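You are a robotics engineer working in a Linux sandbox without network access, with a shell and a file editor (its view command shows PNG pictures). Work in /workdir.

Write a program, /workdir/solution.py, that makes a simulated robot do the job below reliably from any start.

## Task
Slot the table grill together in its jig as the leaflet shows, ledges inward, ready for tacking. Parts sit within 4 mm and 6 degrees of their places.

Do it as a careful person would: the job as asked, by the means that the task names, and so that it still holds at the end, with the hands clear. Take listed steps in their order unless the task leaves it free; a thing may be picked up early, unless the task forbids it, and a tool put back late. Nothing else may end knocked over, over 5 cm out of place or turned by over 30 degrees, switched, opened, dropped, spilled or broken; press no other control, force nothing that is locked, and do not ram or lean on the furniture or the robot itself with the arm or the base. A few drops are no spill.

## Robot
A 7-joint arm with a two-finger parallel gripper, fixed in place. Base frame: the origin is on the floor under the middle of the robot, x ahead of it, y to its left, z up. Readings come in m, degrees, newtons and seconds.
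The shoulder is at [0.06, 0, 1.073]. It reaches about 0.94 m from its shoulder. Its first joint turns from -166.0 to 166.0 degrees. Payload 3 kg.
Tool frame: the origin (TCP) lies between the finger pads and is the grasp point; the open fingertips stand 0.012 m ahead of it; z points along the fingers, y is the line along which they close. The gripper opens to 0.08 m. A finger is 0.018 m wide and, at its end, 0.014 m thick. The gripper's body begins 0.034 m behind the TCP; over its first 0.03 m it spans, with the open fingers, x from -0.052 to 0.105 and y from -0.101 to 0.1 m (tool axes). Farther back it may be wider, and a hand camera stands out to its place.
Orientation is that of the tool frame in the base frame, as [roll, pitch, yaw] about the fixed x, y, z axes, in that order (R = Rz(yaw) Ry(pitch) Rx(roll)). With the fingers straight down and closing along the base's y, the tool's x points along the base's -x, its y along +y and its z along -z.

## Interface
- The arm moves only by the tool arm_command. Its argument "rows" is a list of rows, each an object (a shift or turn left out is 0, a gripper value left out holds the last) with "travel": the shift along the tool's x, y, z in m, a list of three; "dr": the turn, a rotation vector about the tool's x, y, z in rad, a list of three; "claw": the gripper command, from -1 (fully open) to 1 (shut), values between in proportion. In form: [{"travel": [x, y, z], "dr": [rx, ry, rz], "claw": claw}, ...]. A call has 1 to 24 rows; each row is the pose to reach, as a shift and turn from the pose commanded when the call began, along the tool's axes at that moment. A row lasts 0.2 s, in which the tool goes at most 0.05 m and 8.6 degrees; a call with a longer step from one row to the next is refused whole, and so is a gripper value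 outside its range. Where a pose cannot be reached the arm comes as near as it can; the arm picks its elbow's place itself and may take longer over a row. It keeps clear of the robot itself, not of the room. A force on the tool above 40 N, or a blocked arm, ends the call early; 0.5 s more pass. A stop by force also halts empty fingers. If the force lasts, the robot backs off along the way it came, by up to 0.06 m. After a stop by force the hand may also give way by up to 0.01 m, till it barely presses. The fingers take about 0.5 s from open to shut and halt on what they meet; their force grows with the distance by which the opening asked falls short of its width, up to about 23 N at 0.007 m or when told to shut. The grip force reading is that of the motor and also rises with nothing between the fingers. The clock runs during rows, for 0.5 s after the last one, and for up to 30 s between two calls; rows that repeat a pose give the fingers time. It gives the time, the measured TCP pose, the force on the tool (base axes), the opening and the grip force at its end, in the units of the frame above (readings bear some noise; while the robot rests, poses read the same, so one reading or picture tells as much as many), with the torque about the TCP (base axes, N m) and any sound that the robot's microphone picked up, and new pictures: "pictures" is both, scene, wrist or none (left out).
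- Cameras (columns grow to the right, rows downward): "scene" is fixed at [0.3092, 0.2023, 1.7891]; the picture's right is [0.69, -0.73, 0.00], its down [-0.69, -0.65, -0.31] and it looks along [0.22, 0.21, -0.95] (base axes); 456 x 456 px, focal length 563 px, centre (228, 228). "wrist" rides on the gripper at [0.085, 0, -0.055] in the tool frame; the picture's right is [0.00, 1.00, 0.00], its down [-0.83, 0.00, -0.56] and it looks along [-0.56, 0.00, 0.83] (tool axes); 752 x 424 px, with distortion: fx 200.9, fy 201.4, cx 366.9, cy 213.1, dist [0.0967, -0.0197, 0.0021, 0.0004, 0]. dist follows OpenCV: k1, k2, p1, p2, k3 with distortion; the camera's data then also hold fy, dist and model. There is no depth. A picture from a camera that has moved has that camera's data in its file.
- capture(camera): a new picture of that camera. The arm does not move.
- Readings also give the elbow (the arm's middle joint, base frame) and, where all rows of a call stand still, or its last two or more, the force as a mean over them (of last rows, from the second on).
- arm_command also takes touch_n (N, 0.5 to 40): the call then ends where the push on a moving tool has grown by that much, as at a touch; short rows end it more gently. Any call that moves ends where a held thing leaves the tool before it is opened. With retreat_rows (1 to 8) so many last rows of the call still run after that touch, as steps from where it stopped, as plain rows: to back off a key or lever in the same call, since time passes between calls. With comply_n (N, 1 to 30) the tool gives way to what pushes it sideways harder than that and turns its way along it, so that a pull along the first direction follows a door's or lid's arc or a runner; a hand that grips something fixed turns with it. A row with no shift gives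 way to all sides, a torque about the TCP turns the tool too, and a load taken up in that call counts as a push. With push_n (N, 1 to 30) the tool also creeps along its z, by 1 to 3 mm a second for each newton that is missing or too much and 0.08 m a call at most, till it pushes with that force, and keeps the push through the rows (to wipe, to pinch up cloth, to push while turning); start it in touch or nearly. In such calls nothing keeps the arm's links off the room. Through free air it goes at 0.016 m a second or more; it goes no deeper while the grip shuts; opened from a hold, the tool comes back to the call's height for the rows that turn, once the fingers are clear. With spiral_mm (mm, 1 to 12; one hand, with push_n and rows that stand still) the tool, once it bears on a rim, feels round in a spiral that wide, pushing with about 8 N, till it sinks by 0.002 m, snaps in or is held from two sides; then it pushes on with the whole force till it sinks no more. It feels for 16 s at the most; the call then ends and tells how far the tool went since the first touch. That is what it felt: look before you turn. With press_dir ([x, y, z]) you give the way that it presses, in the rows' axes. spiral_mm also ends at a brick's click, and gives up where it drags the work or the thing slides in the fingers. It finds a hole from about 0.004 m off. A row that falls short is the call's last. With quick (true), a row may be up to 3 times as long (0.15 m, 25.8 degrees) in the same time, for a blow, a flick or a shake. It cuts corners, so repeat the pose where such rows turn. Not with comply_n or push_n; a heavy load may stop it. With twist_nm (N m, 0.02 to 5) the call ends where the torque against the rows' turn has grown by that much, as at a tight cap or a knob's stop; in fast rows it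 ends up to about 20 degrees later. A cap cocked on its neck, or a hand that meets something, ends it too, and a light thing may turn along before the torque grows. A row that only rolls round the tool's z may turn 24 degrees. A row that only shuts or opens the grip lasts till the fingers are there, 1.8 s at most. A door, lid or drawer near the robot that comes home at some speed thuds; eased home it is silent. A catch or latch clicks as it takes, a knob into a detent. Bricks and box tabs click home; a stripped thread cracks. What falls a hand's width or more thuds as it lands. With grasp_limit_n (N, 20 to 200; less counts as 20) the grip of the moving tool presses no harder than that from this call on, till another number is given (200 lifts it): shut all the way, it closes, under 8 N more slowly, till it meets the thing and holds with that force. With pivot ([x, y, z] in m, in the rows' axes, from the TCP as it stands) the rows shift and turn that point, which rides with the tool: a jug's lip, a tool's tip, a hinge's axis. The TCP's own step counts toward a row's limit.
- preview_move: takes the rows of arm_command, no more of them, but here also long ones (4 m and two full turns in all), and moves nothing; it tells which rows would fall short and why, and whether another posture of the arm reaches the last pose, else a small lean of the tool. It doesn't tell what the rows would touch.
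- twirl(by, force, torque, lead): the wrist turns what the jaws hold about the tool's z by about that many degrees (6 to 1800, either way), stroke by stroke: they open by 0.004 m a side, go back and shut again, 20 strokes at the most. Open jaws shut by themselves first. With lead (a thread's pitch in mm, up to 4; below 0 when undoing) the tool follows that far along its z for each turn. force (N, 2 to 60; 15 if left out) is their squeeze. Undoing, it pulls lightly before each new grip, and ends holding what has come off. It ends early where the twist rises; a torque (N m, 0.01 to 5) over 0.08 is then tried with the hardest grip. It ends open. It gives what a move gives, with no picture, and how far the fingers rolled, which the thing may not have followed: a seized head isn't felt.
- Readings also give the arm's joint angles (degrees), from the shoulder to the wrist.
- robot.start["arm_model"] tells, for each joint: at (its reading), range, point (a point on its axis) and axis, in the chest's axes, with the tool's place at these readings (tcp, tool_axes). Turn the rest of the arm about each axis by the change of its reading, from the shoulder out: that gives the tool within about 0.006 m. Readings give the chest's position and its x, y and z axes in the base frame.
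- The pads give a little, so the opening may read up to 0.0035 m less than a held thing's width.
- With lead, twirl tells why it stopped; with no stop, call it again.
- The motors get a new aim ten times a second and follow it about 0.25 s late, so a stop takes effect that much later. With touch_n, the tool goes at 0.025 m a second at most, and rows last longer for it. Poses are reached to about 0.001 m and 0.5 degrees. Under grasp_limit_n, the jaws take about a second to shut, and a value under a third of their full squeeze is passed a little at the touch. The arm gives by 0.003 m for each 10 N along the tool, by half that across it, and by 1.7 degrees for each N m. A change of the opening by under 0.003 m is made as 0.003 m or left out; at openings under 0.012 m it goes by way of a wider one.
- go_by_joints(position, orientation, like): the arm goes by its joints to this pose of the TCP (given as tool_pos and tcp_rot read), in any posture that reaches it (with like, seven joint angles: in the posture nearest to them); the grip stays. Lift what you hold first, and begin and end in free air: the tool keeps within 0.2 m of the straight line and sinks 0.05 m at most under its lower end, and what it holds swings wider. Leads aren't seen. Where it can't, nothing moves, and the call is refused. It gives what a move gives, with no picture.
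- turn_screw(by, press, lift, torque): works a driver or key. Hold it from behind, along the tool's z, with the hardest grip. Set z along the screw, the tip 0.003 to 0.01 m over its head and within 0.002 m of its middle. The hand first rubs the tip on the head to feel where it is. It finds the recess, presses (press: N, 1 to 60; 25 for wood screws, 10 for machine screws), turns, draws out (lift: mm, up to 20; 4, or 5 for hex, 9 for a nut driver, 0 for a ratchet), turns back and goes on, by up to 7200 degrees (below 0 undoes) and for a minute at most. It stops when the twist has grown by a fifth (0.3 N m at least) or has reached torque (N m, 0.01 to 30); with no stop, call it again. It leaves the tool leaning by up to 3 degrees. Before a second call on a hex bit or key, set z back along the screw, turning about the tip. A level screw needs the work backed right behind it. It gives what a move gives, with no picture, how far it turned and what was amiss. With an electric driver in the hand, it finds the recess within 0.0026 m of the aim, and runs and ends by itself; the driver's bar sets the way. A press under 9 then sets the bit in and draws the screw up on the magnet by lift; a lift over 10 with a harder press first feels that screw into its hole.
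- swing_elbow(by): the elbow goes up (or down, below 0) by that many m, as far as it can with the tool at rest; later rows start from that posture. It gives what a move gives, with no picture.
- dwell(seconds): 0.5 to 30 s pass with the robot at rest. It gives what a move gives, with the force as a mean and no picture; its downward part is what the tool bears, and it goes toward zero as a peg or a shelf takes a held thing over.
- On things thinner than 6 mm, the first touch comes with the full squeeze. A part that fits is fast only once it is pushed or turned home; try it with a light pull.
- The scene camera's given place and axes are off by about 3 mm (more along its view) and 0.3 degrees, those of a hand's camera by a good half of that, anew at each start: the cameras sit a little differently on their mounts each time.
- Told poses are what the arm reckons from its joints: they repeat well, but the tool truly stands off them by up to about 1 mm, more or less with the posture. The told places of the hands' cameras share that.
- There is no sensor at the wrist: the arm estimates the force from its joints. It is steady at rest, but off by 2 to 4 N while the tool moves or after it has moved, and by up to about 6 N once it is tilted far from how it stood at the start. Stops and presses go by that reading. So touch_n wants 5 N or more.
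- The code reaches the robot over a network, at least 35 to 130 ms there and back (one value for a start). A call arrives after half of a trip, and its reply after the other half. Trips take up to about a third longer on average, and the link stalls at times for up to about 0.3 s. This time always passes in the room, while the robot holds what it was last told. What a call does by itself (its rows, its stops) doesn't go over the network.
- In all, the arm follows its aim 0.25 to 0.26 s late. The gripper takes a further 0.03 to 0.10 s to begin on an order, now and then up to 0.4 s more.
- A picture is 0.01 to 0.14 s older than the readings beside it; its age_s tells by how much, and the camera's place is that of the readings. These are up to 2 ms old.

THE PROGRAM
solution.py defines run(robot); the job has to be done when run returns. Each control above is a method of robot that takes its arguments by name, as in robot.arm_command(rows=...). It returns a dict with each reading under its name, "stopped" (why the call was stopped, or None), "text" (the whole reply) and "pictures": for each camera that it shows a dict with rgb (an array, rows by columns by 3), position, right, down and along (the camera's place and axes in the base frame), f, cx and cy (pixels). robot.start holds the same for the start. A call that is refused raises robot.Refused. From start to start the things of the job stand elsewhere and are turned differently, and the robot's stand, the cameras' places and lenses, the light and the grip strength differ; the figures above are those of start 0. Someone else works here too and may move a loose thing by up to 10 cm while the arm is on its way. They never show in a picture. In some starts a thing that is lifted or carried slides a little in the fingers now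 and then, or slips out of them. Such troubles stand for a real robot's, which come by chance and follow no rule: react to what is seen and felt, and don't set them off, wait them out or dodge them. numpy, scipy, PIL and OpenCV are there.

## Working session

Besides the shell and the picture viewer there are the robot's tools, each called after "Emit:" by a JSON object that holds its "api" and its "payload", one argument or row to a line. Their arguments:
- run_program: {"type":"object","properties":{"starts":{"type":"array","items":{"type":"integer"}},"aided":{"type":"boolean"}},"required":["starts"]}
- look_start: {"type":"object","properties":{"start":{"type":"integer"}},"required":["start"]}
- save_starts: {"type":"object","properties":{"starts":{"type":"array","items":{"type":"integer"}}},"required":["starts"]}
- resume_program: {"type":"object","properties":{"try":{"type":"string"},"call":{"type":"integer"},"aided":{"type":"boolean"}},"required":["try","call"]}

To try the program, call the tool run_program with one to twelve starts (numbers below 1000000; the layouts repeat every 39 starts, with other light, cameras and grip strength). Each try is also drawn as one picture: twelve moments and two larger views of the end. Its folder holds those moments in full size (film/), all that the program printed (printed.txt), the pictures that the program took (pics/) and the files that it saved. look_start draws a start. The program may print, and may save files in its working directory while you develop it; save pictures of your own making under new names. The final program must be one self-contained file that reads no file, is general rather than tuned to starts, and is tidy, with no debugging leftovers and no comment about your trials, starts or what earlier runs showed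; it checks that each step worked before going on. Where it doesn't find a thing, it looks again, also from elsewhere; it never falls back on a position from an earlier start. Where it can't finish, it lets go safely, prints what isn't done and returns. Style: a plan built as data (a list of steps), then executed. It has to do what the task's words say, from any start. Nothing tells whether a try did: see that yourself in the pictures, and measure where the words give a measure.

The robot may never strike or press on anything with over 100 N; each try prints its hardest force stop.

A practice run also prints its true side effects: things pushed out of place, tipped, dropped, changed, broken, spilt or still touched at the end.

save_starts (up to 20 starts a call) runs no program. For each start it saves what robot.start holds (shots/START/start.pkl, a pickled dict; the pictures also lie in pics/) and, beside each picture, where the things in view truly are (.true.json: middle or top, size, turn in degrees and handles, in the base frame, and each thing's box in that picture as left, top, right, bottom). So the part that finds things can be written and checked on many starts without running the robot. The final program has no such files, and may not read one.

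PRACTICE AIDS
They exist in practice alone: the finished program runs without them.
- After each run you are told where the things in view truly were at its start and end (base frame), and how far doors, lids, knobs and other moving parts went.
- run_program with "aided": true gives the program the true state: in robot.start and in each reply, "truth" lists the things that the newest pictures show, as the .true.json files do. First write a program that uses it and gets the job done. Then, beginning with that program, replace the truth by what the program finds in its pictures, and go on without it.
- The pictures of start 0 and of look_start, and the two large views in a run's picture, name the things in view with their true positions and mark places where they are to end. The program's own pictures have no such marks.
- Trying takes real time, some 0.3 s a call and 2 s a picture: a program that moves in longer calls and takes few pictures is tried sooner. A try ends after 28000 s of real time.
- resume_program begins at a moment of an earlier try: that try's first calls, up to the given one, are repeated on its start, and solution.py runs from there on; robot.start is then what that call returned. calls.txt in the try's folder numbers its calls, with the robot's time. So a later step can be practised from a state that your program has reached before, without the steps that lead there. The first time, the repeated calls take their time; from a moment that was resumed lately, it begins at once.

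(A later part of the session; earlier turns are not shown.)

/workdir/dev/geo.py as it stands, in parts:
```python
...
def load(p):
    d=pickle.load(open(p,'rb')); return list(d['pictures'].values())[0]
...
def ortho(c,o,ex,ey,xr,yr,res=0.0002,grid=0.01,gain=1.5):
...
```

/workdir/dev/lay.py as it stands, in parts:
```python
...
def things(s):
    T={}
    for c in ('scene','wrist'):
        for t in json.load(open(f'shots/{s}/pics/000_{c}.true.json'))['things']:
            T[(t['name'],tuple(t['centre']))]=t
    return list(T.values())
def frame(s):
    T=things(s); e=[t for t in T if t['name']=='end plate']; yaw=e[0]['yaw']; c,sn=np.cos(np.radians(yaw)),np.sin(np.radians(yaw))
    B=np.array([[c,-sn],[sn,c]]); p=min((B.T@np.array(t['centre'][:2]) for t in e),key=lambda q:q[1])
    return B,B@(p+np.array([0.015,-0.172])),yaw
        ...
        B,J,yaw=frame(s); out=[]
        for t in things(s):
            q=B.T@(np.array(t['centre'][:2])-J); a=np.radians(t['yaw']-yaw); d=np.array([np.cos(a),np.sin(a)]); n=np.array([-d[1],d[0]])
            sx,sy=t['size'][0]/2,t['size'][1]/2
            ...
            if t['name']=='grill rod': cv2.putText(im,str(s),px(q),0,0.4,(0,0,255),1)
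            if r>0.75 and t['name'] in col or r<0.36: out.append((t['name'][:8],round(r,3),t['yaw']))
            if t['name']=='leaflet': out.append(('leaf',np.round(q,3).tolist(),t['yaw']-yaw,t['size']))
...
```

View /workdir/v/a.png

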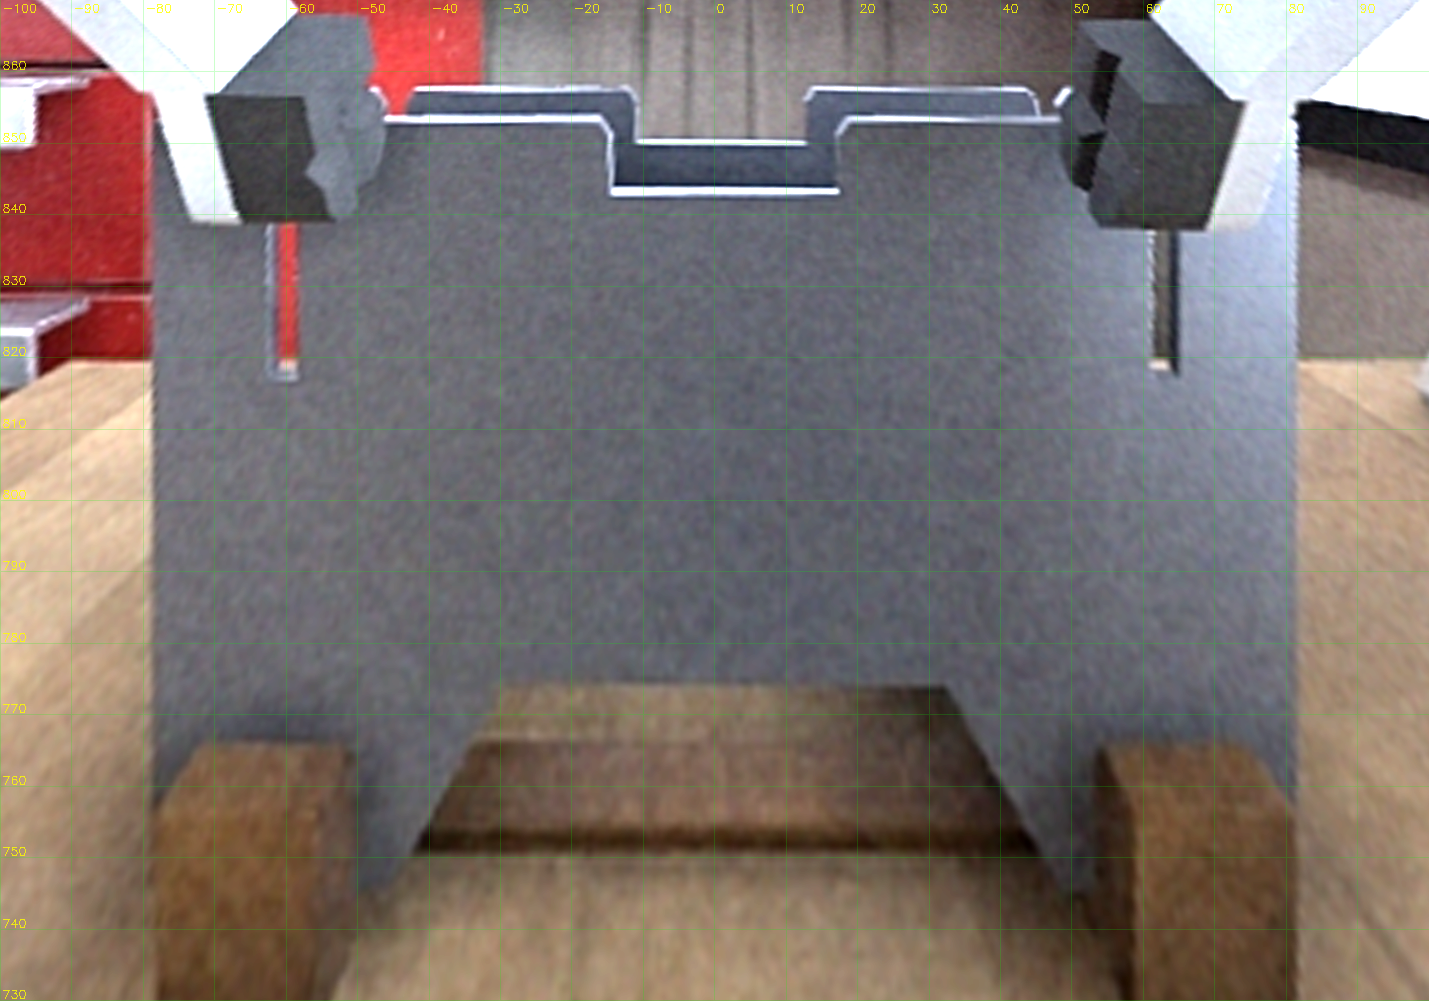

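```bash
cd /workdir; sed -i "s/np.radians(t\['yaw'\]-yaw)/np.radians(t.get('yaw',yaw)-yaw)/; s/round(r,3),t\['yaw'\]/float(round(r,3)),t.get('yaw')/" dev/lay.py; python3 dev/lay.py
```

```text
0 45.0 [ 0.627 -0.024] [('charcoal', 0.764, 8.0)]
1 45.0 [0.627 0.026] []
2 0.0 [ 0.51  -0.116] [('grill ha', 0.325, 134.0)]
3 0.0 [ 0.51  -0.116] [('grill ha', 0.356, 150.0)]
4 45.0 [ 0.528 -0.024] [('grill ro', 0.291, 134.0)]
5 45.0 [0.528 0.076] []
6 45.0 [0.678 0.027] [('charcoal', 0.762, 127.0)]
7 45.0 [0.627 0.026] [('leaf', [0.298, -0.041], -97.0, [0.42, 0.193, 0.265])]Traceback (most recent call last):
  File "/workdir/dev/lay.py", line 20, in <module>
    sx,sy=t['size'][0]/2,t['size'][1]/2
          ~^^^^^^^^
KeyError: 'size'
```

View /workdir/v/a.png

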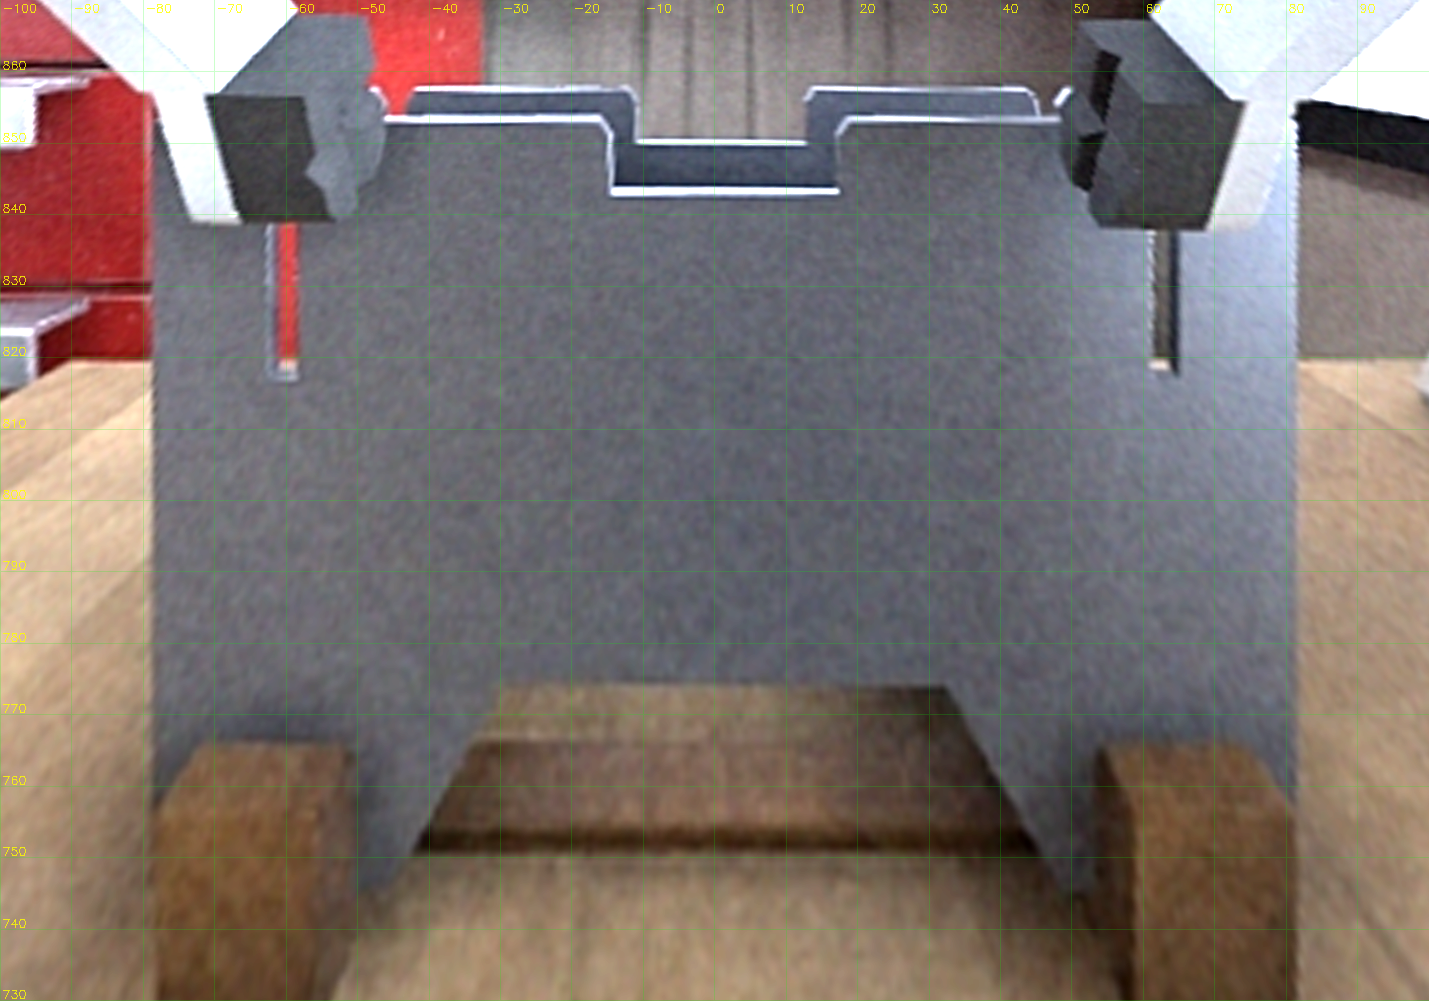

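```bash
cd /workdir; rm v/a.png; sed -i "s/        for t in things(s):/        for t in things(s):\n            if 'size' not in t: out.append(t['name']); continue/" dev/lay.py; python3 dev/lay.py
```

```text
0 45.0 [ 0.627 -0.024] [('charcoal', 0.764, 8.0)]
1 45.0 [0.627 0.026] []
2 0.0 [ 0.51  -0.116] [('grill ha', 0.325, 134.0)]
3 0.0 [ 0.51  -0.116] [('grill ha', 0.356, 150.0)]
4 45.0 [ 0.528 -0.024] [('grill ro', 0.291, 134.0)]
5 45.0 [0.528 0.076] []
6 45.0 [0.678 0.027] [('charcoal', 0.762, 127.0)]
7 45.0 [0.627 0.026] [('leaf', [0.298, -0.041], -97.0, [0.42, 0.193, 0.265])]
8 0.0 [ 0.66  -0.116] [('charcoal', 0.852, -87.0), ('grill ro', 0.766, -95.0), ('grill ro', 0.834, -51.0), 'top tool cabinet drawer']
9 45.0 [ 0.627 -0.024] [('charcoal', 0.784, -37.0)]
10 45.0 [0.627 0.026] []
11 45.0 [0.578 0.026] []
12 45.0 [0.578 0.026] []
13 0.0 [ 0.66  -0.066] [('charcoal', 0.802, -162.0), ('grill ro', 0.753, -176.0), ('grill ro', 0.782, 163.0), 'top tool cabinet drawer', 'second tool cabinet drawer', 'third tool cabinet drawer']
14 0.0 [ 0.46  -0.166] [('grill ha', 0.315, 107.0), ('leaf', [0.325, -0.091], -92.0, [0.42, 0.193, 0.265])]
15 45.0 [0.678 0.076] [('charcoal', 0.773, 153.0)]
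16 45.0 [0.477 0.077] [('grill ha', 0.299, 42.0), ('leaf', [0.222, 0.116], -88.0, [0.42, 0.193, 0.265])]
17 0.0 [ 0.46  -0.166] [('grill ha', 0.296, 113.0), ('grill ha', 0.306, 72.0)]
18 45.0 [0.627 0.026] []
19 0.0 [ 0.56  -0.166] [('charcoal', 0.769, 179.0)]
20 0.0 [ 0.56  -0.166] [('charcoal', 0.775, 177.0)]
21 0.0 [ 0.51  -0.116] [('grill ha', 0.343, -42.0), ('grill ro', 0.774, -15.0)]
22 45.0 [0.678 0.076] [('charcoal', 0.784, -32.0), ('grill ro', 0.825, -81.0)]
23 0.0 [ 0.51  -0.116] [('grill ha', 0.346, -20.0), ('grill ha', 0.337, -174.0)]
24 45.0 [0.577 0.076] []
25 45.0 [0.577 0.177] []
26 45.0 [0.627 0.026] [('charcoal', 0.755, 121.0)]
27 0.0 [ 0.56  -0.116] []
28 0.0 [ 0.61  -0.116] [('charcoal', 0.766, -160.0)]
29 0.0 [ 0.66  -0.116] [('charcoal', 0.82, 50.0), ('grill ro', 0.806, 106.0)]
30 45.0 [ 0.627 -0.024] [('charcoal', 0.77, 165.0)]
31 0.0 [ 0.51  -0.166] []
32 45.0 [0.477 0.077] [('grill ha', 0.308, 164.0)]
33 0.0 [ 0.56  -0.116] [('grill ha', 0.356, -46.0)]
34 0.0 [ 0.56  -0.116] []
35 45.0 [0.578 0.026] []
36 45.0 [0.477 0.026] [('grill ha', 0.309, -124.0), ('grill ro', 0.25, -49.0)]
37 0.0 [ 0.56  -0.166] [('charcoal', 0.785, -112.0)]
38 45.0 [ 0.678 -0.024] [('charcoal', 0.785, 54.0), ('grill ro', 0.791, -47.0)]
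```

View /workdir/v/a.png

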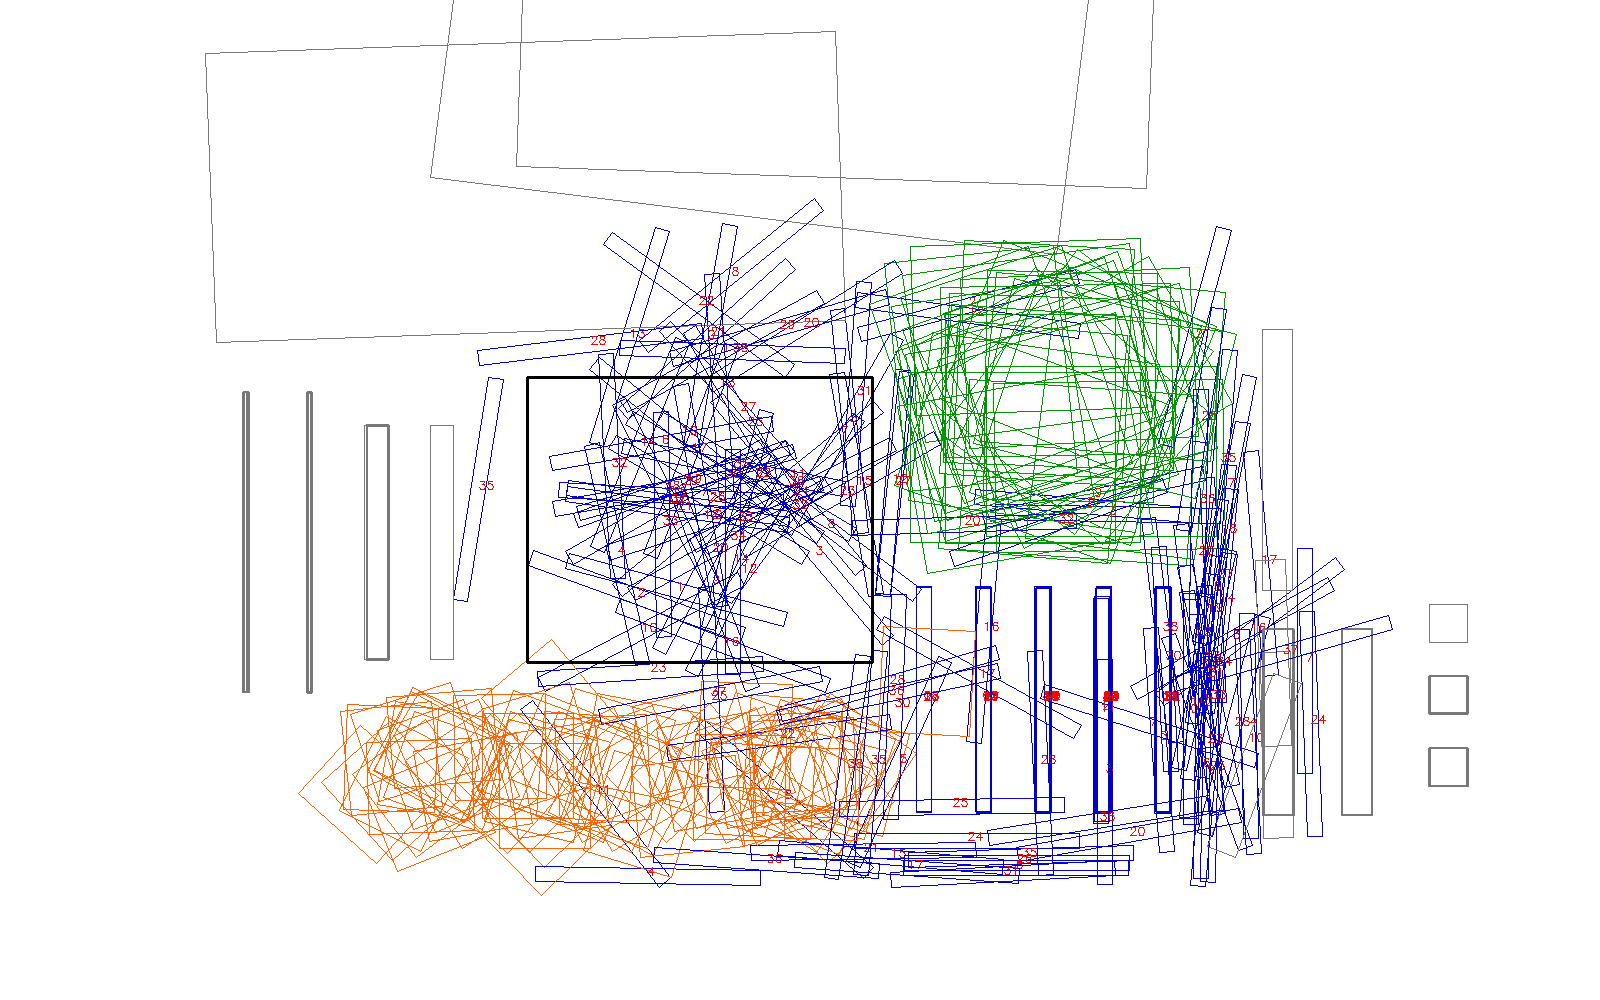

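```bash
cd /workdir; cat > dev/lib0.py <<'EOF'
import numpy as np, pickle, cv2
from scipy.spatial.transform import Rotation as Rot

def rot_of(r): return Rot.from_euler('xyz', r['tcp_rot'], degrees=True).as_matrix()
def Rz(a): return Rot.from_euler('z', a, degrees=True).as_matrix()
def Ry(a): return Rot.from_euler('y', a, degrees=True).as_matrix()
def Rx(a): return Rot.from_euler('x', a, degrees=True).as_matrix()
DOWN = np.diag([-1., 1., -1.])
def down(yaw, pitch=0, roll=0): return Rz(yaw) @ DOWN @ Ry(pitch) @ Rx(roll)
def split(p, R):
    z = R[:, 2]; ax = np.cross([0, 0, -1.], z); n = np.linalg.norm(ax)
    tilt = ax / n * np.arctan2(n, -z[2]) if n > 1e-9 else np.zeros(3)
    F = Rot.from_rotvec(-tilt).as_matrix() @ R @ DOWN
    az = np.degrees(np.arctan2(p[1], p[0] - 0.06))
    yaw = az + (np.degrees(np.arctan2(F[1, 0], F[0, 0])) - az + 135) % 360 - 135
    return tilt, yaw

class Arm:
    def __init__(s, robot):
        s.robot = robot; s.r = robot.start; s.n = 0; s.verbose = True
    @property
    def p(s): return np.array(s.r['tool_pos'])
    @property
    def R(s): return rot_of(s.r)
    def log(s, tag, p=None, R=None):
        if p is None: p, R = s.p, s.R
        print(tag, 't', s.r['t'], 'err', np.round((s.p - p) * 1000, 1), np.round(np.degrees(Rot.from_matrix(s.R @ R.T).as_rotvec()), 2), s.r['stopped'], s.r['joint angles'], s.r['wrist_force'], s.r['wrist_torque'], s.r['finger_gap'], s.r['grasp_force'])
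    def move(s, p, R=None, claw=None, step=0.04, astep=7.5, hold=0, **kw):
        p = np.array(p, float)
        if R is None: R = s.R
        for _ in range(5):
            p0, R0 = s.p, s.R
            (t0, y0), (t1, y1) = split(p0, R0), split(p, R)
            n = int(max(1, np.ceil(np.linalg.norm(p - p0) / step), np.ceil((abs(y1 - y0) + np.degrees(np.linalg.norm(t1 - t0))) / astep)))
            rows = []
            for i in range(1, min(n, 22) + 1):
                k = i / n
                Ri = Rot.from_rotvec(t0 + k * (t1 - t0)).as_matrix() @ Rz(y0 + k * (y1 - y0)) @ DOWN
                row = {'travel': (R0.T @ (p - p0) * k).tolist(), 'dr': Rot.from_matrix(R0.T @ Ri).as_rotvec().tolist()}
                if claw is not None: row['claw'] = claw
                rows.append(row)
            rows += [rows[-1]] * hold
            s.r = s.robot.arm_command(rows=rows, **kw)
            if n <= 22 or s.r['stopped']: break
        if s.verbose: s.log('move', p, R)
        return s.r
    def grip(s, gap, **kw):
        s.r = s.robot.arm_command(rows=[{'claw': float(1 - gap / 0.04)}] * 2, **kw)
        if s.verbose: s.log('grip')
    def snap(s, name, cam='wrist'):
        r = s.robot.capture(camera=cam)
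        d = {k: v for k, v in r.items()}
        d['pose'] = (s.p, s.R); d['reading'] = {k: v for k, v in s.r.items() if k != 'pictures'}
        pickle.dump(d, open(f'{name}.pkl', 'wb'))
        return r
EOF
cat dev/lib0.py > solution.py; cat >> solution.py <<'EOF'

def run(robot):
    a = Arm(robot)
    B = Rz(45)
    def P(u, v, z): return B @ np.array([u, v, z])
    def view(name, cam, yaw, pitch, via=True):
        R = down(45 + yaw, pitch)
        p = cam - R @ np.array([0.085, 0, -0.055])
        a.verbose = False
        if via:
            a.move([a.p[0], a.p[1], max(a.p[2], 0.96)], None)
            a.move([p[0], p[1], max(p[2], 0.96)], R)
        a.verbose = True
        a.move(p, R, hold=2)
        r = a.snap(name)
        return r
    for i, y in enumerate([0, -100, -45, 45, 90, 135, 180]):
        a.move(P(0.67, -0.066, 0.89), down(45 + y), hold=2) if i else (a.move(P(0.67, -0.066, 1.0), down(45)), a.move(P(0.67, -0.066, 0.89), down(45), hold=2))
        a.snap(f'k{i}')
    a.move(P(0.67, -0.066, 0.89), down(45), hold=2)
    for i in range(3):
        a.move(P(0.67, -0.066, 0.89), down(45), hold=2)
    for g in (0.06, 0.04, 0.02, 0.0, 0.08):
        a.grip(g); a.snap(f'f{int(g*1000)}')
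    print(a.r['text'])
    view('p0', P(0.58, 0.17, 0.98), 0, 15)
    view('p1', P(0.60, 0.125, 0.96), 0, 10)
    view('p2', P(0.655, 0.20, 0.95), -90, 15)
    view('p3', P(0.655, 0.185, 0.93), -90, 0)
    view('h0', P(0.44, 0.085, 0.86), 10, 0)
    view('h1', P(0.48, -0.02, 0.85), 100, -10)
    view('h2', P(0.49, -0.07, 0.84), 100, -10)
    view('h3', P(0.49, -0.02, 0.85), 30, 0)
    view('h4', P(0.41, -0.07, 0.83), 30, -5)
    view('c0', P(0.66, -0.317, 0.88), 0, 0)
    view('c1', P(0.70, -0.40, 0.87), 53, 0)
    view('r0', P(0.50, -0.30, 0.88), 0, 0)
    view('r1', P(0.55, -0.22, 0.88), -90, 0)
    a.move(a.p + [0, 0, 0.15])
    a.r = robot.go_by_joints(position=P(0.67, -0.066, 0.95).tolist(), orientation=[180, 0, -135], like=[40, 30, 0, 100, 0, 50, 0])
    a.log('joints'); print(a.r['text'])
    print(robot.preview_move(rows=[{'travel': [-0.2, 0, 0.1]}]))
    print(robot.preview_move(rows=[{'travel': [-0.02, 0, 0.1]}]))
EOF
```

```text
(no output)
```

Emit:
{"api": "run_program", "payload": {
  "starts": [0]
}}

```text
start 0: the program ran to its end; ended at 117 s after 86 calls; force stops 0; side effects: none; picture: runs/006_start0/film.png
truly, at the start (base frame, m): end plate middle [0.358, 0.568, 0.798], turned 45.0 degrees; side plate middle [0.296, 0.631, 0.778], turned 45.0 degrees; grill handle middle [0.287, 0.408, 0.752], turned 55.0 degrees; end plate middle [0.388, 0.538, 0.798], turned 45.0 degrees; side plate middle [0.326, 0.6, 0.778], turned 45.0 degrees; grill handle middle [0.364, 0.333, 0.752], turned -104.0 degrees; charcoal plate middle [0.758, 0.31, 0.754], turned 8.0 degrees; grill rod middle [0.541, 0.237, 0.76], turned 45.0 degrees; grill rod middle [0.569, 0.209, 0.76], turned 45.0 degrees; grill rod middle [0.528, 0.421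, 0.753], turned 153.0 degrees; grill rod middle [0.609, 0.509, 0.751], turned 177.0 degrees; grill rod middle [0.661, 0.105, 0.745], turned -135.0 degrees; short mitred tube middle [0.698, 0.059, 0.75], turned 45.0 degrees
truly, at the end (base frame, m): end plate middle [0.358, 0.568, 0.798], turned 45.0 degrees; side plate middle [0.296, 0.631, 0.778], turned 45.0 degrees; grill handle middle [0.287, 0.408, 0.752], turned 55.0 degrees; end plate middle [0.388, 0.538, 0.798], turned 45.0 degrees; side plate middle [0.326, 0.6, 0.778], turned 45.0 degrees; grill handle middle [0.364, 0.333, 0.752], turned -104.0 degrees; charcoal plate middle [0.758, 0.31, 0.754], turned 8.0 degrees; grill rod middle [0.541, 0.237, 0.76], turned 45.0 degrees; grill rod middle [0.569, 0.209, 0.76], turned 45.0 degrees; grill rod middle [0.528, 0.421, 0.753], turned 153.0 degrees; grill rod middle [0.609, 0.509, 0.751], turned 177.0 degrees; grill rod middle [0.661, 0.105, 0.745], turned -135.0 degrees; leaflet middle [0.654, 0.739, 0.873], turned -41.0 degrees; long mitred tube middle [0.822, 0.182, 0.75], turned 45.0 degrees
, 22.8, 15.7] [0.7, -1.8, -0.2] [0.23, -0.17, -0.25] 0.08 0.1
move t 72.4 err [0.4 0.5 0.5] [-0.06 -0.08  0.1 ] None [45.1, 14.4, 14.3, 148.3, 20.8, 18.3, -106.0] [-0.9, -0.7, 0.4] [-0.03, -0.17, -0.29] 0.08 0.2
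move t 76.8 err [ 0.3 -0.3  0.3] [-0.14 -0.03  0.22] None [44.1, 16.0, 9.0, 147.2, 23.3, 19.0, -114.7] [-0.5, -0.4, 0.4] [0.25, -0.27, -0.1] 0.08 0.1
move t 83.1 err [-0.4  1.6 -0.5] [ 0.51 -0.03  0.1 ] None [44.6, 25.8, 6.7, 131.4, -6.8, 22.8, -18.1] [-0.4, -1.1, -0.2] [-0.07, -0.14, -0.32] 0.08 0.1
move t 88.4 err [ 0.1 -0.2 -0.1] [-0.24 -0.14  0.18] None [41.0, 19.9, 5.6, 148.7, 2.0, 7.2, -31.0] [-0.3, -0.8, 0.0] [0.18, -0.17, -0.21] 0.08 0.0
move t 94.6 err [-0.   0.5  0.1] [0.14 0.   0.2 ] None [25.9, 54.9, -3.3, 70.6, 3.5, 54.6, -23.2] [1.1, -1.0, 0.6] [-0.04, -0.01, -0.2] 0.08 0.1
move t 100.2 err [-0.1  1.1 -0.2] [ 0.13 -0.18 -0.2 ] None [20.5, 58.6, 3.6, 65.5, -3.7, 55.8, -73.4] [0.9, -2.1, 0.5] [0.35, -0.12, -0.09] 0.08 0.0
move t 105.8 err [ 0.2 -0.   0.3] [-0.21  0.07  0.2 ] None [23.5, 30.2, -3.9, 115.8, 3.2, 34.2, -27.7] [-0.5, -1.3, -0.8] [0.18, -0.23, -0.17] 0.08 0.0
move t 112.5 err [-0.2 -0.9 -0.2] [-0.21  0.21  0.4 ] None [30.5, 27.3, -12.5, 122.2, 10.6, 31.8, 55.0] [-0.4, -1.8, -0.2] [0.22, -0.15, -0.19] 0.08 0.1
move t 114.0 err [-0.7  0.1 -0.6] [0. 0. 0.] None [32.8, 10.7, -15.6, 120.2, 3.5, 49.7, 59.8] [0.2, 0.1, -0.9] [0.02, -0.09, -0.17] 0.08 0.1
joints t 116.3 err [0. 0. 0.] [0. 0. 0.] None [38.5, 21.4, 4.8, 108.1, -2.5, 50.7, -0.3] [-0.1, -1.9, -0.8] [0.05, -0.19, -0.13] 0.08 0.1
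t: 116.3
tool_pos: [0.5202, 0.4275, 0.9502]
tcp_rot: [-179.8, -0.1, -135.1]
wrist_force: [-0.1, -1.9, -0.8]
wrist_torque: [0.05, -0.19, -0.13]
finger_gap: 0.08
grasp_force: 0.1
joint angles: [38.5, 21.4, 4.8, 108.1, -2.5, 50.7, -0.3]
elbow: [0.206, 0.1248, 1.337]
chest position: [-0.0002, -0.0002, 1.0728]
chest axes: [[1.0, 0.0001, 0.0], [-0.0001, 1.0, 0.0], [0.0, 0.0, 1.0]]
{'stopped': None, 'text': 'would fall short: row 1 (row 1: the arm is stretched; short by 0.023 m and 0.0 degrees; no clear posture reaches the last pose from here; it does with the tool turned by [21.0, -21.0, 0.0] degrees about the base axes)', 'would fall short': 'row 1 (row 1: the arm is stretched; short by 0.023 m and 0.0 degrees; no clear posture reaches the last pose from here; it does with the tool turned by [21.0, -21.0, 0.0] degrees about the base axes)', 'pictures': {}}
{'stopped': None, 'text': 'every row is in reach', 'every row is in reach': '', 'pictures': {}}
```

```bash
cd /workdir; cut -c1-190 runs/006_start0/printed.txt | head -32;  python3 -c "
import sys; sys.path.insert(0,'dev')
from lay import *
S={}
for s in range(39):
    B,J,yaw=frame(s)
    for t in things(s):
        if 'size' in t and t['name'] not in ('grill rod','grill handle','charcoal plate','leaflet'): S.setdefault((t['name'],tuple(t['size']),tuple(t['foot_top_z'])),set()).add(tuple(np.round(B.T@(np.array(t['centre'][:2])-J),2).tolist()))
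for k,v in S.items(): print(k,v)
"
```

```text
move t 3.0 err [-0.   1.1  0.2] [-0.35 -0.07  0.1 ] None [27.5, 18.5, 17.0, 105.4, -6.7, 57.2, 2.2] [-0.1, -0.4, -0.9] [0.15, -0.14, -0.27] 0.08 0.1
move t 4.6 err [-0.3 -0.6 -0.3] [ 0.21  0.21 -0.  ] None [28.3, 27.5, 15.4, 109.8, -9.8, 44.0, 4.1] [0.0, -1.2, -0.7] [0.23, -0.05, -0.24] 0.08 0.0
move t 8.5 err [0.5 0.1 0.3] [ 0.31 -0.27 -0.1 ] None [44.5, 26.6, -1.8, 109.9, 1.2, 43.1, 97.1] [1.0, -0.1, -0.5] [-0.04, 0.16, -0.04] 0.08 0.1
move t 11.3 err [-0.   0.3  0. ] [-0.3 -0.   0.1] None [35.8, 27.0, 7.6, 109.5, -5.2, 44.1, 46.2] [0.3, -0.4, -0.1] [0.09, -0.21, -0.16] 0.08 0.2
move t 15.0 err [-0.1 -0.2 -0.3] [ 0.1 -0.   0. ] None [21.2, 28.8, 23.2, 109.5, -15.6, 44.7, -37.1] [0.3, -1.0, 0.1] [0.18, -0.15, -0.27] 0.08 0.0
move t 17.6 err [0.2 0.  0. ] [ 0.14  0.14 -0.1 ] None [13.9, 30.8, 31.1, 109.0, -21.3, 45.9, -78.4] [-0.5, -1.9, -0.5] [0.13, -0.11, -0.11] 0.08 0.0
move t 20.1 err [0.1 0.5 0.4] [-0.  -0.1 -0.1] None [7.1, 33.4, 38.8, 108.6, -27.9, 47.7, -119.3] [-0.5, -1.1, 0.2] [0.25, -0.25, -0.19] 0.08 0.1
move t 22.6 err [-0.6 -0.1 -0.2] [0. 0. 0.] None [0.6, 37.0, 46.5, 108.1, -34.7, 50.1, -160.4] [-0.8, -0.4, -2.0] [0.04, -0.18, -0.29] 0.08 0.1
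move t 29.8 err [-0.4  0.1 -0.9] [ 0.   0.  -0.3] None [28.5, 27.6, 15.3, 109.7, -10.2, 44.0, 4.8] [-1.0, -1.0, 0.2] [0.08, -0.14, -0.06] 0.08 0.0
move t 31.0 err [0.2 0.9 0.2] [-0.  -0.   0.2] None [28.4, 27.7, 15.5, 109.4, -10.2, 44.2, 4.3] [-0.9, -0.6, -1.2] [0.09, -0.05, -0.03] 0.08 0.0
move t 32.3 err [ 0.3 -0.9  0.3] [-0.  -0.   0.2] None [28.3, 27.5, 15.4, 109.7, -10.2, 44.1, 4.2] [-1.4, -0.2, -1.6] [0.09, -0.14, -0.08] 0.08 0.0
move t 33.5 err [-0.5  0.1  0.2] [-0.  -0.  -0.3] None [28.4, 27.5, 15.4, 109.7, -10.2, 44.1, 4.8] [-0.5, -0.2, -0.8] [0.1, -0.03, -0.14] 0.08 0.0
grip t 34.7 err [0. 0. 0.] [0. 0. 0.] None [28.4, 27.5, 15.4, 109.7, -10.2, 44.1, 4.8] [-0.7, -0.2, -0.9] [0.1, -0.03, -0.14] 0.06 0.0
grip t 36.0 err [0. 0. 0.] [0. 0. 0.] None [28.4, 27.5, 15.4, 109.7, -10.2, 44.1, 4.8] [-0.6, -0.1, -0.7] [0.1, -0.03, -0.14] 0.04 0.1
grip t 37.4 err [0. 0. 0.] [0. 0. 0.] None [28.4, 27.5, 15.4, 109.7, -10.2, 44.1, 4.8] [-0.6, 0.0, -0.8] [0.08, -0.02, -0.14] 0.02 0.1
grip t 38.8 err [0. 0. 0.] [0. 0. 0.] None [28.4, 27.5, 15.4, 109.7, -10.2, 44.1, 4.8] [-0.7, -0.1, -0.7] [0.09, -0.03, -0.14] 0.0 18.4
grip t 40.3 err [0. 0. 0.] [0. 0. 0.] None [28.4, 27.5, 15.4, 109.7, -10.2, 44.1, 4.8] [-0.6, -0.1, -0.8] [0.08, -0.03, -0.14] 0.08 0.1
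t: 40.3
tool_pos: [0.5199, 0.4272, 0.8902]
tcp_rot: [-180.0, 0.0, -135.3]
wrist_force: [-0.6, -0.1, -0.8]
mean force: [-0.58, -0.16, -0.73]
wrist_torque: [0.08, -0.03, -0.14]
finger_gap: 0.08
grasp_force: 0.1
joint angles: [28.4, 27.5, 15.4, 109.7, -10.2, 44.1, 4.8]
elbow: [0.2401, 0.1219, 1.316]
joints allow a turn about the tool's z of: [150.0, -240.0]
chest position: [-0.0002, -0.0002, 1.0728]
chest axes: [[1.0, 0.0, 0.0], [0.0, 1.0, 0.0], [0.0, 0.0, 1.0]]
move t 44.6 err [ 0.1 -0.   0.4] [0.27 0.27 0.4 ] None [45.0, 36.8, 22.1, 91.2, -8.3, 68.6, 23.2] [0.5, -1.4, 0.2] [0.05, 0.05, -0.12] 0.08 0.0
move t 48.2 err [-0.7  0.  -0.9] [ 0.14  0.14 -0.13] None [42.5, 36.9, 20.1, 93.3, -10.5, 61.7, 20.7] [0.2, -0.2, 0.7] [-0.06, -0.18, -0.3] 0.08 0.0
('end plate', (0.156, 0.015, 0.105), (0.746, 0.851)) {(-0.01, 0.22), (-0.02, 0.22), (-0.01, 0.21), (-0.01, 0.17), (-0.02, 0.21), (-0.02, 0.17)}
('side plate', (0.2, 0.003, 0.065), (0.746, 0.811)) {(-0.01, 0.3), (-0.01, 0.26), (-0.02, 0.3), (-0.02, 0.26)}
('short mitred tube', (0.124, 0.02, 0.02), (0.74, 0.76)) {(-0.09, -0.38), (-0.14, -0.44), (-0.13, -0.44), (-0.15, -0.38), (-0.13, -0.39), (-0.16, -0.37), (-0.14, -0.39)}
('locating peg', (0.025, 0.025, 0.052), (0.746, 0.798)) {(-0.16, -0.5), (-0.17, -0.5), (-0.07, -0.5), (-0.12, -0.5)}
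('long mitred tube', (0.174, 0.02, 0.02), (0.74, 0.76)) {(0.04, -0.39)}
('job card', (0.127, 0.076, 0.0), (0.96, 0.96)) {(-0.41, 0.54)}
```

```bash
cd /workdir; cat > dev/m1.py <<'EOF'
import sys; sys.path.insert(0,'dev')
from geo import *
L=lambda n: load(f'runs/006_start0/{n}.pkl')
def crop(n,x,y,w,h,k): return cv2.resize(L(n)['rgb'][y:y+h,x:x+w,::-1],None,fx=k,fy=k,interpolation=cv2.INTER_CUBIC)
a=np.hstack([crop('f80',210,260,100,100,6),crop('f20',320,260,100,100,6),crop('f0',320,260,100,100,6)])
b=np.hstack([cv2.resize(L(n)['rgb'][:,:,::-1],(900,507),interpolation=cv2.INTER_CUBIC) for n in ['h2','h4']])
c=np.hstack([cv2.resize(L(n)['rgb'][:,:,::-1],(900,507),interpolation=cv2.INTER_CUBIC) for n in ['h3','c0']])
cv2.imwrite('v/a.png',cv2.convertScaleAbs(np.vstack([a,b,c]),alpha=1.3))
EOF
python3 dev/m1.py
```

```text
(no output)
```

View /workdir/v/a.png

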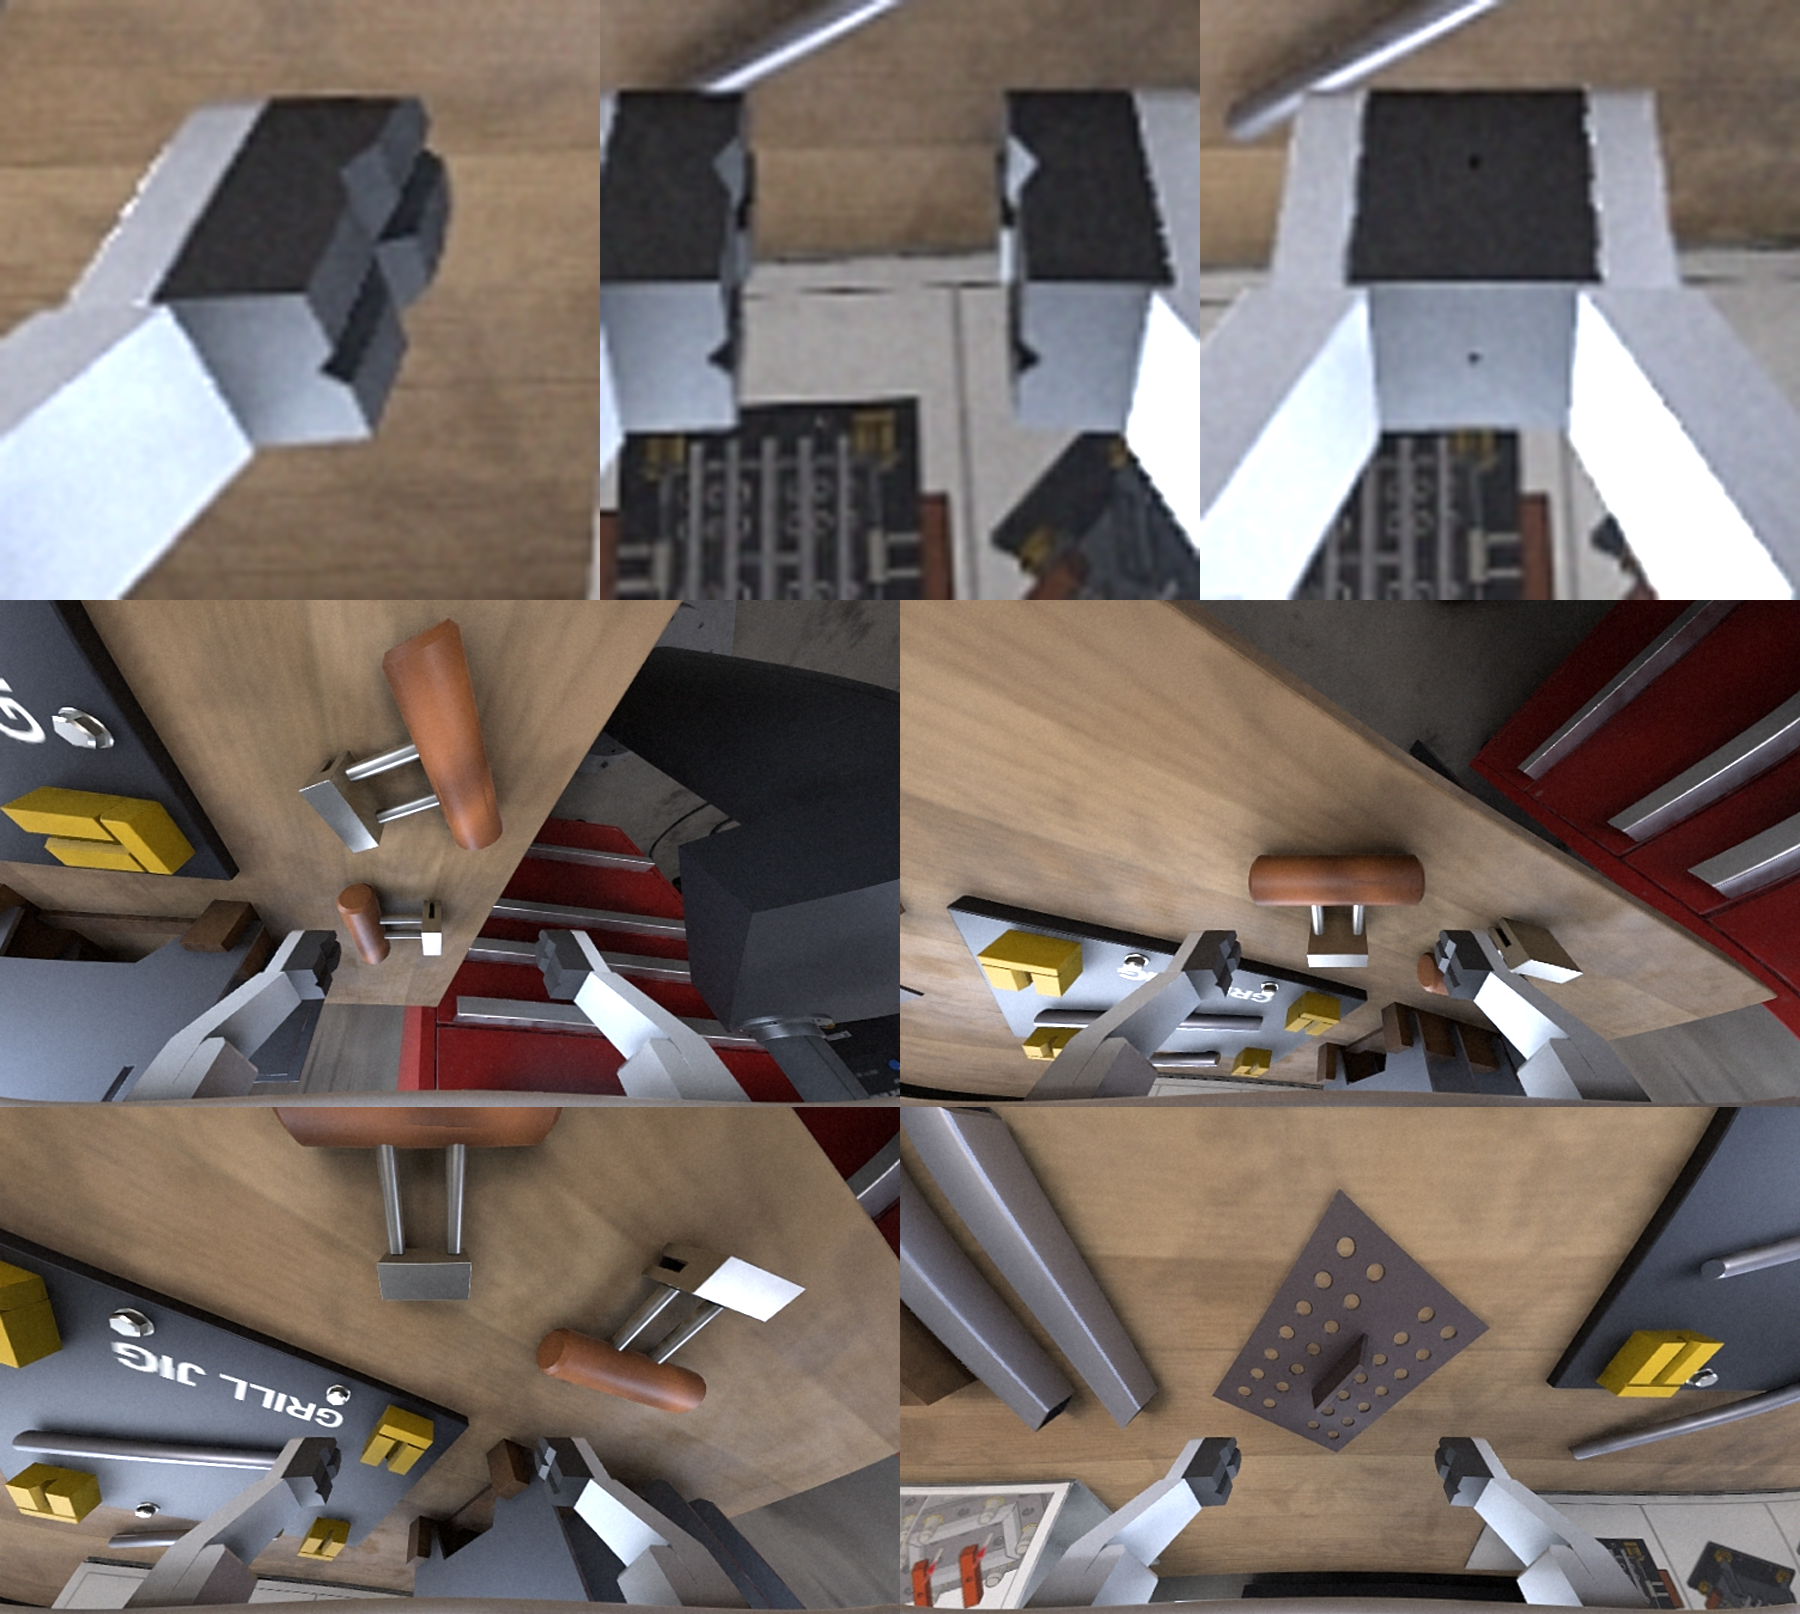

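```bash
cd /workdir; cat > dev/m1.py <<'EOF'
import sys; sys.path.insert(0,'dev')
from geo import *
U=np.array([1,1,0])/2**.5; V=np.array([-1,1,0])/2**.5; Z=np.array([0,0,1.])
L=lambda n: load(f'runs/006_start0/{n}.pkl')
L5=lambda n: load(f'runs/005_start0/{n}.pkl')
J=0.67*U-0.066*V
a=ortho(L5('j0'),J+0.768*Z,-V,U,(-0.13,0.13),(-0.13,0.11),res=0.00026,gain=1.5)
b=ortho(L5('s0'),0.655*U+0.2385*V,U,Z,(-0.11,0.11),(0.735,0.825),res=0.00025,gain=1.8)
c=ortho(L5('j3'),J+0.768*Z,-V,U,(0.05,0.13),(-0.11,-0.03),res=0.00018,gain=1.3,grid=0.005)
d=ortho(L5('j2'),J+0.768*Z,-V,U,(0.05,0.13),(-0.11,-0.03),res=0.00018,gain=1.3,grid=0.005)
im=np.zeros((930,1900,3),np.uint8)
def put(x,i,j): im[i:i+x.shape[0],j:j+x.shape[1]]=x
put(a,0,0);put(b,0,1010);put(c,400,1005);put(d,400,1452)
cv2.imwrite('v/a.png',im)
EOF
python3 dev/m1.py
```

```text
(no output)
```

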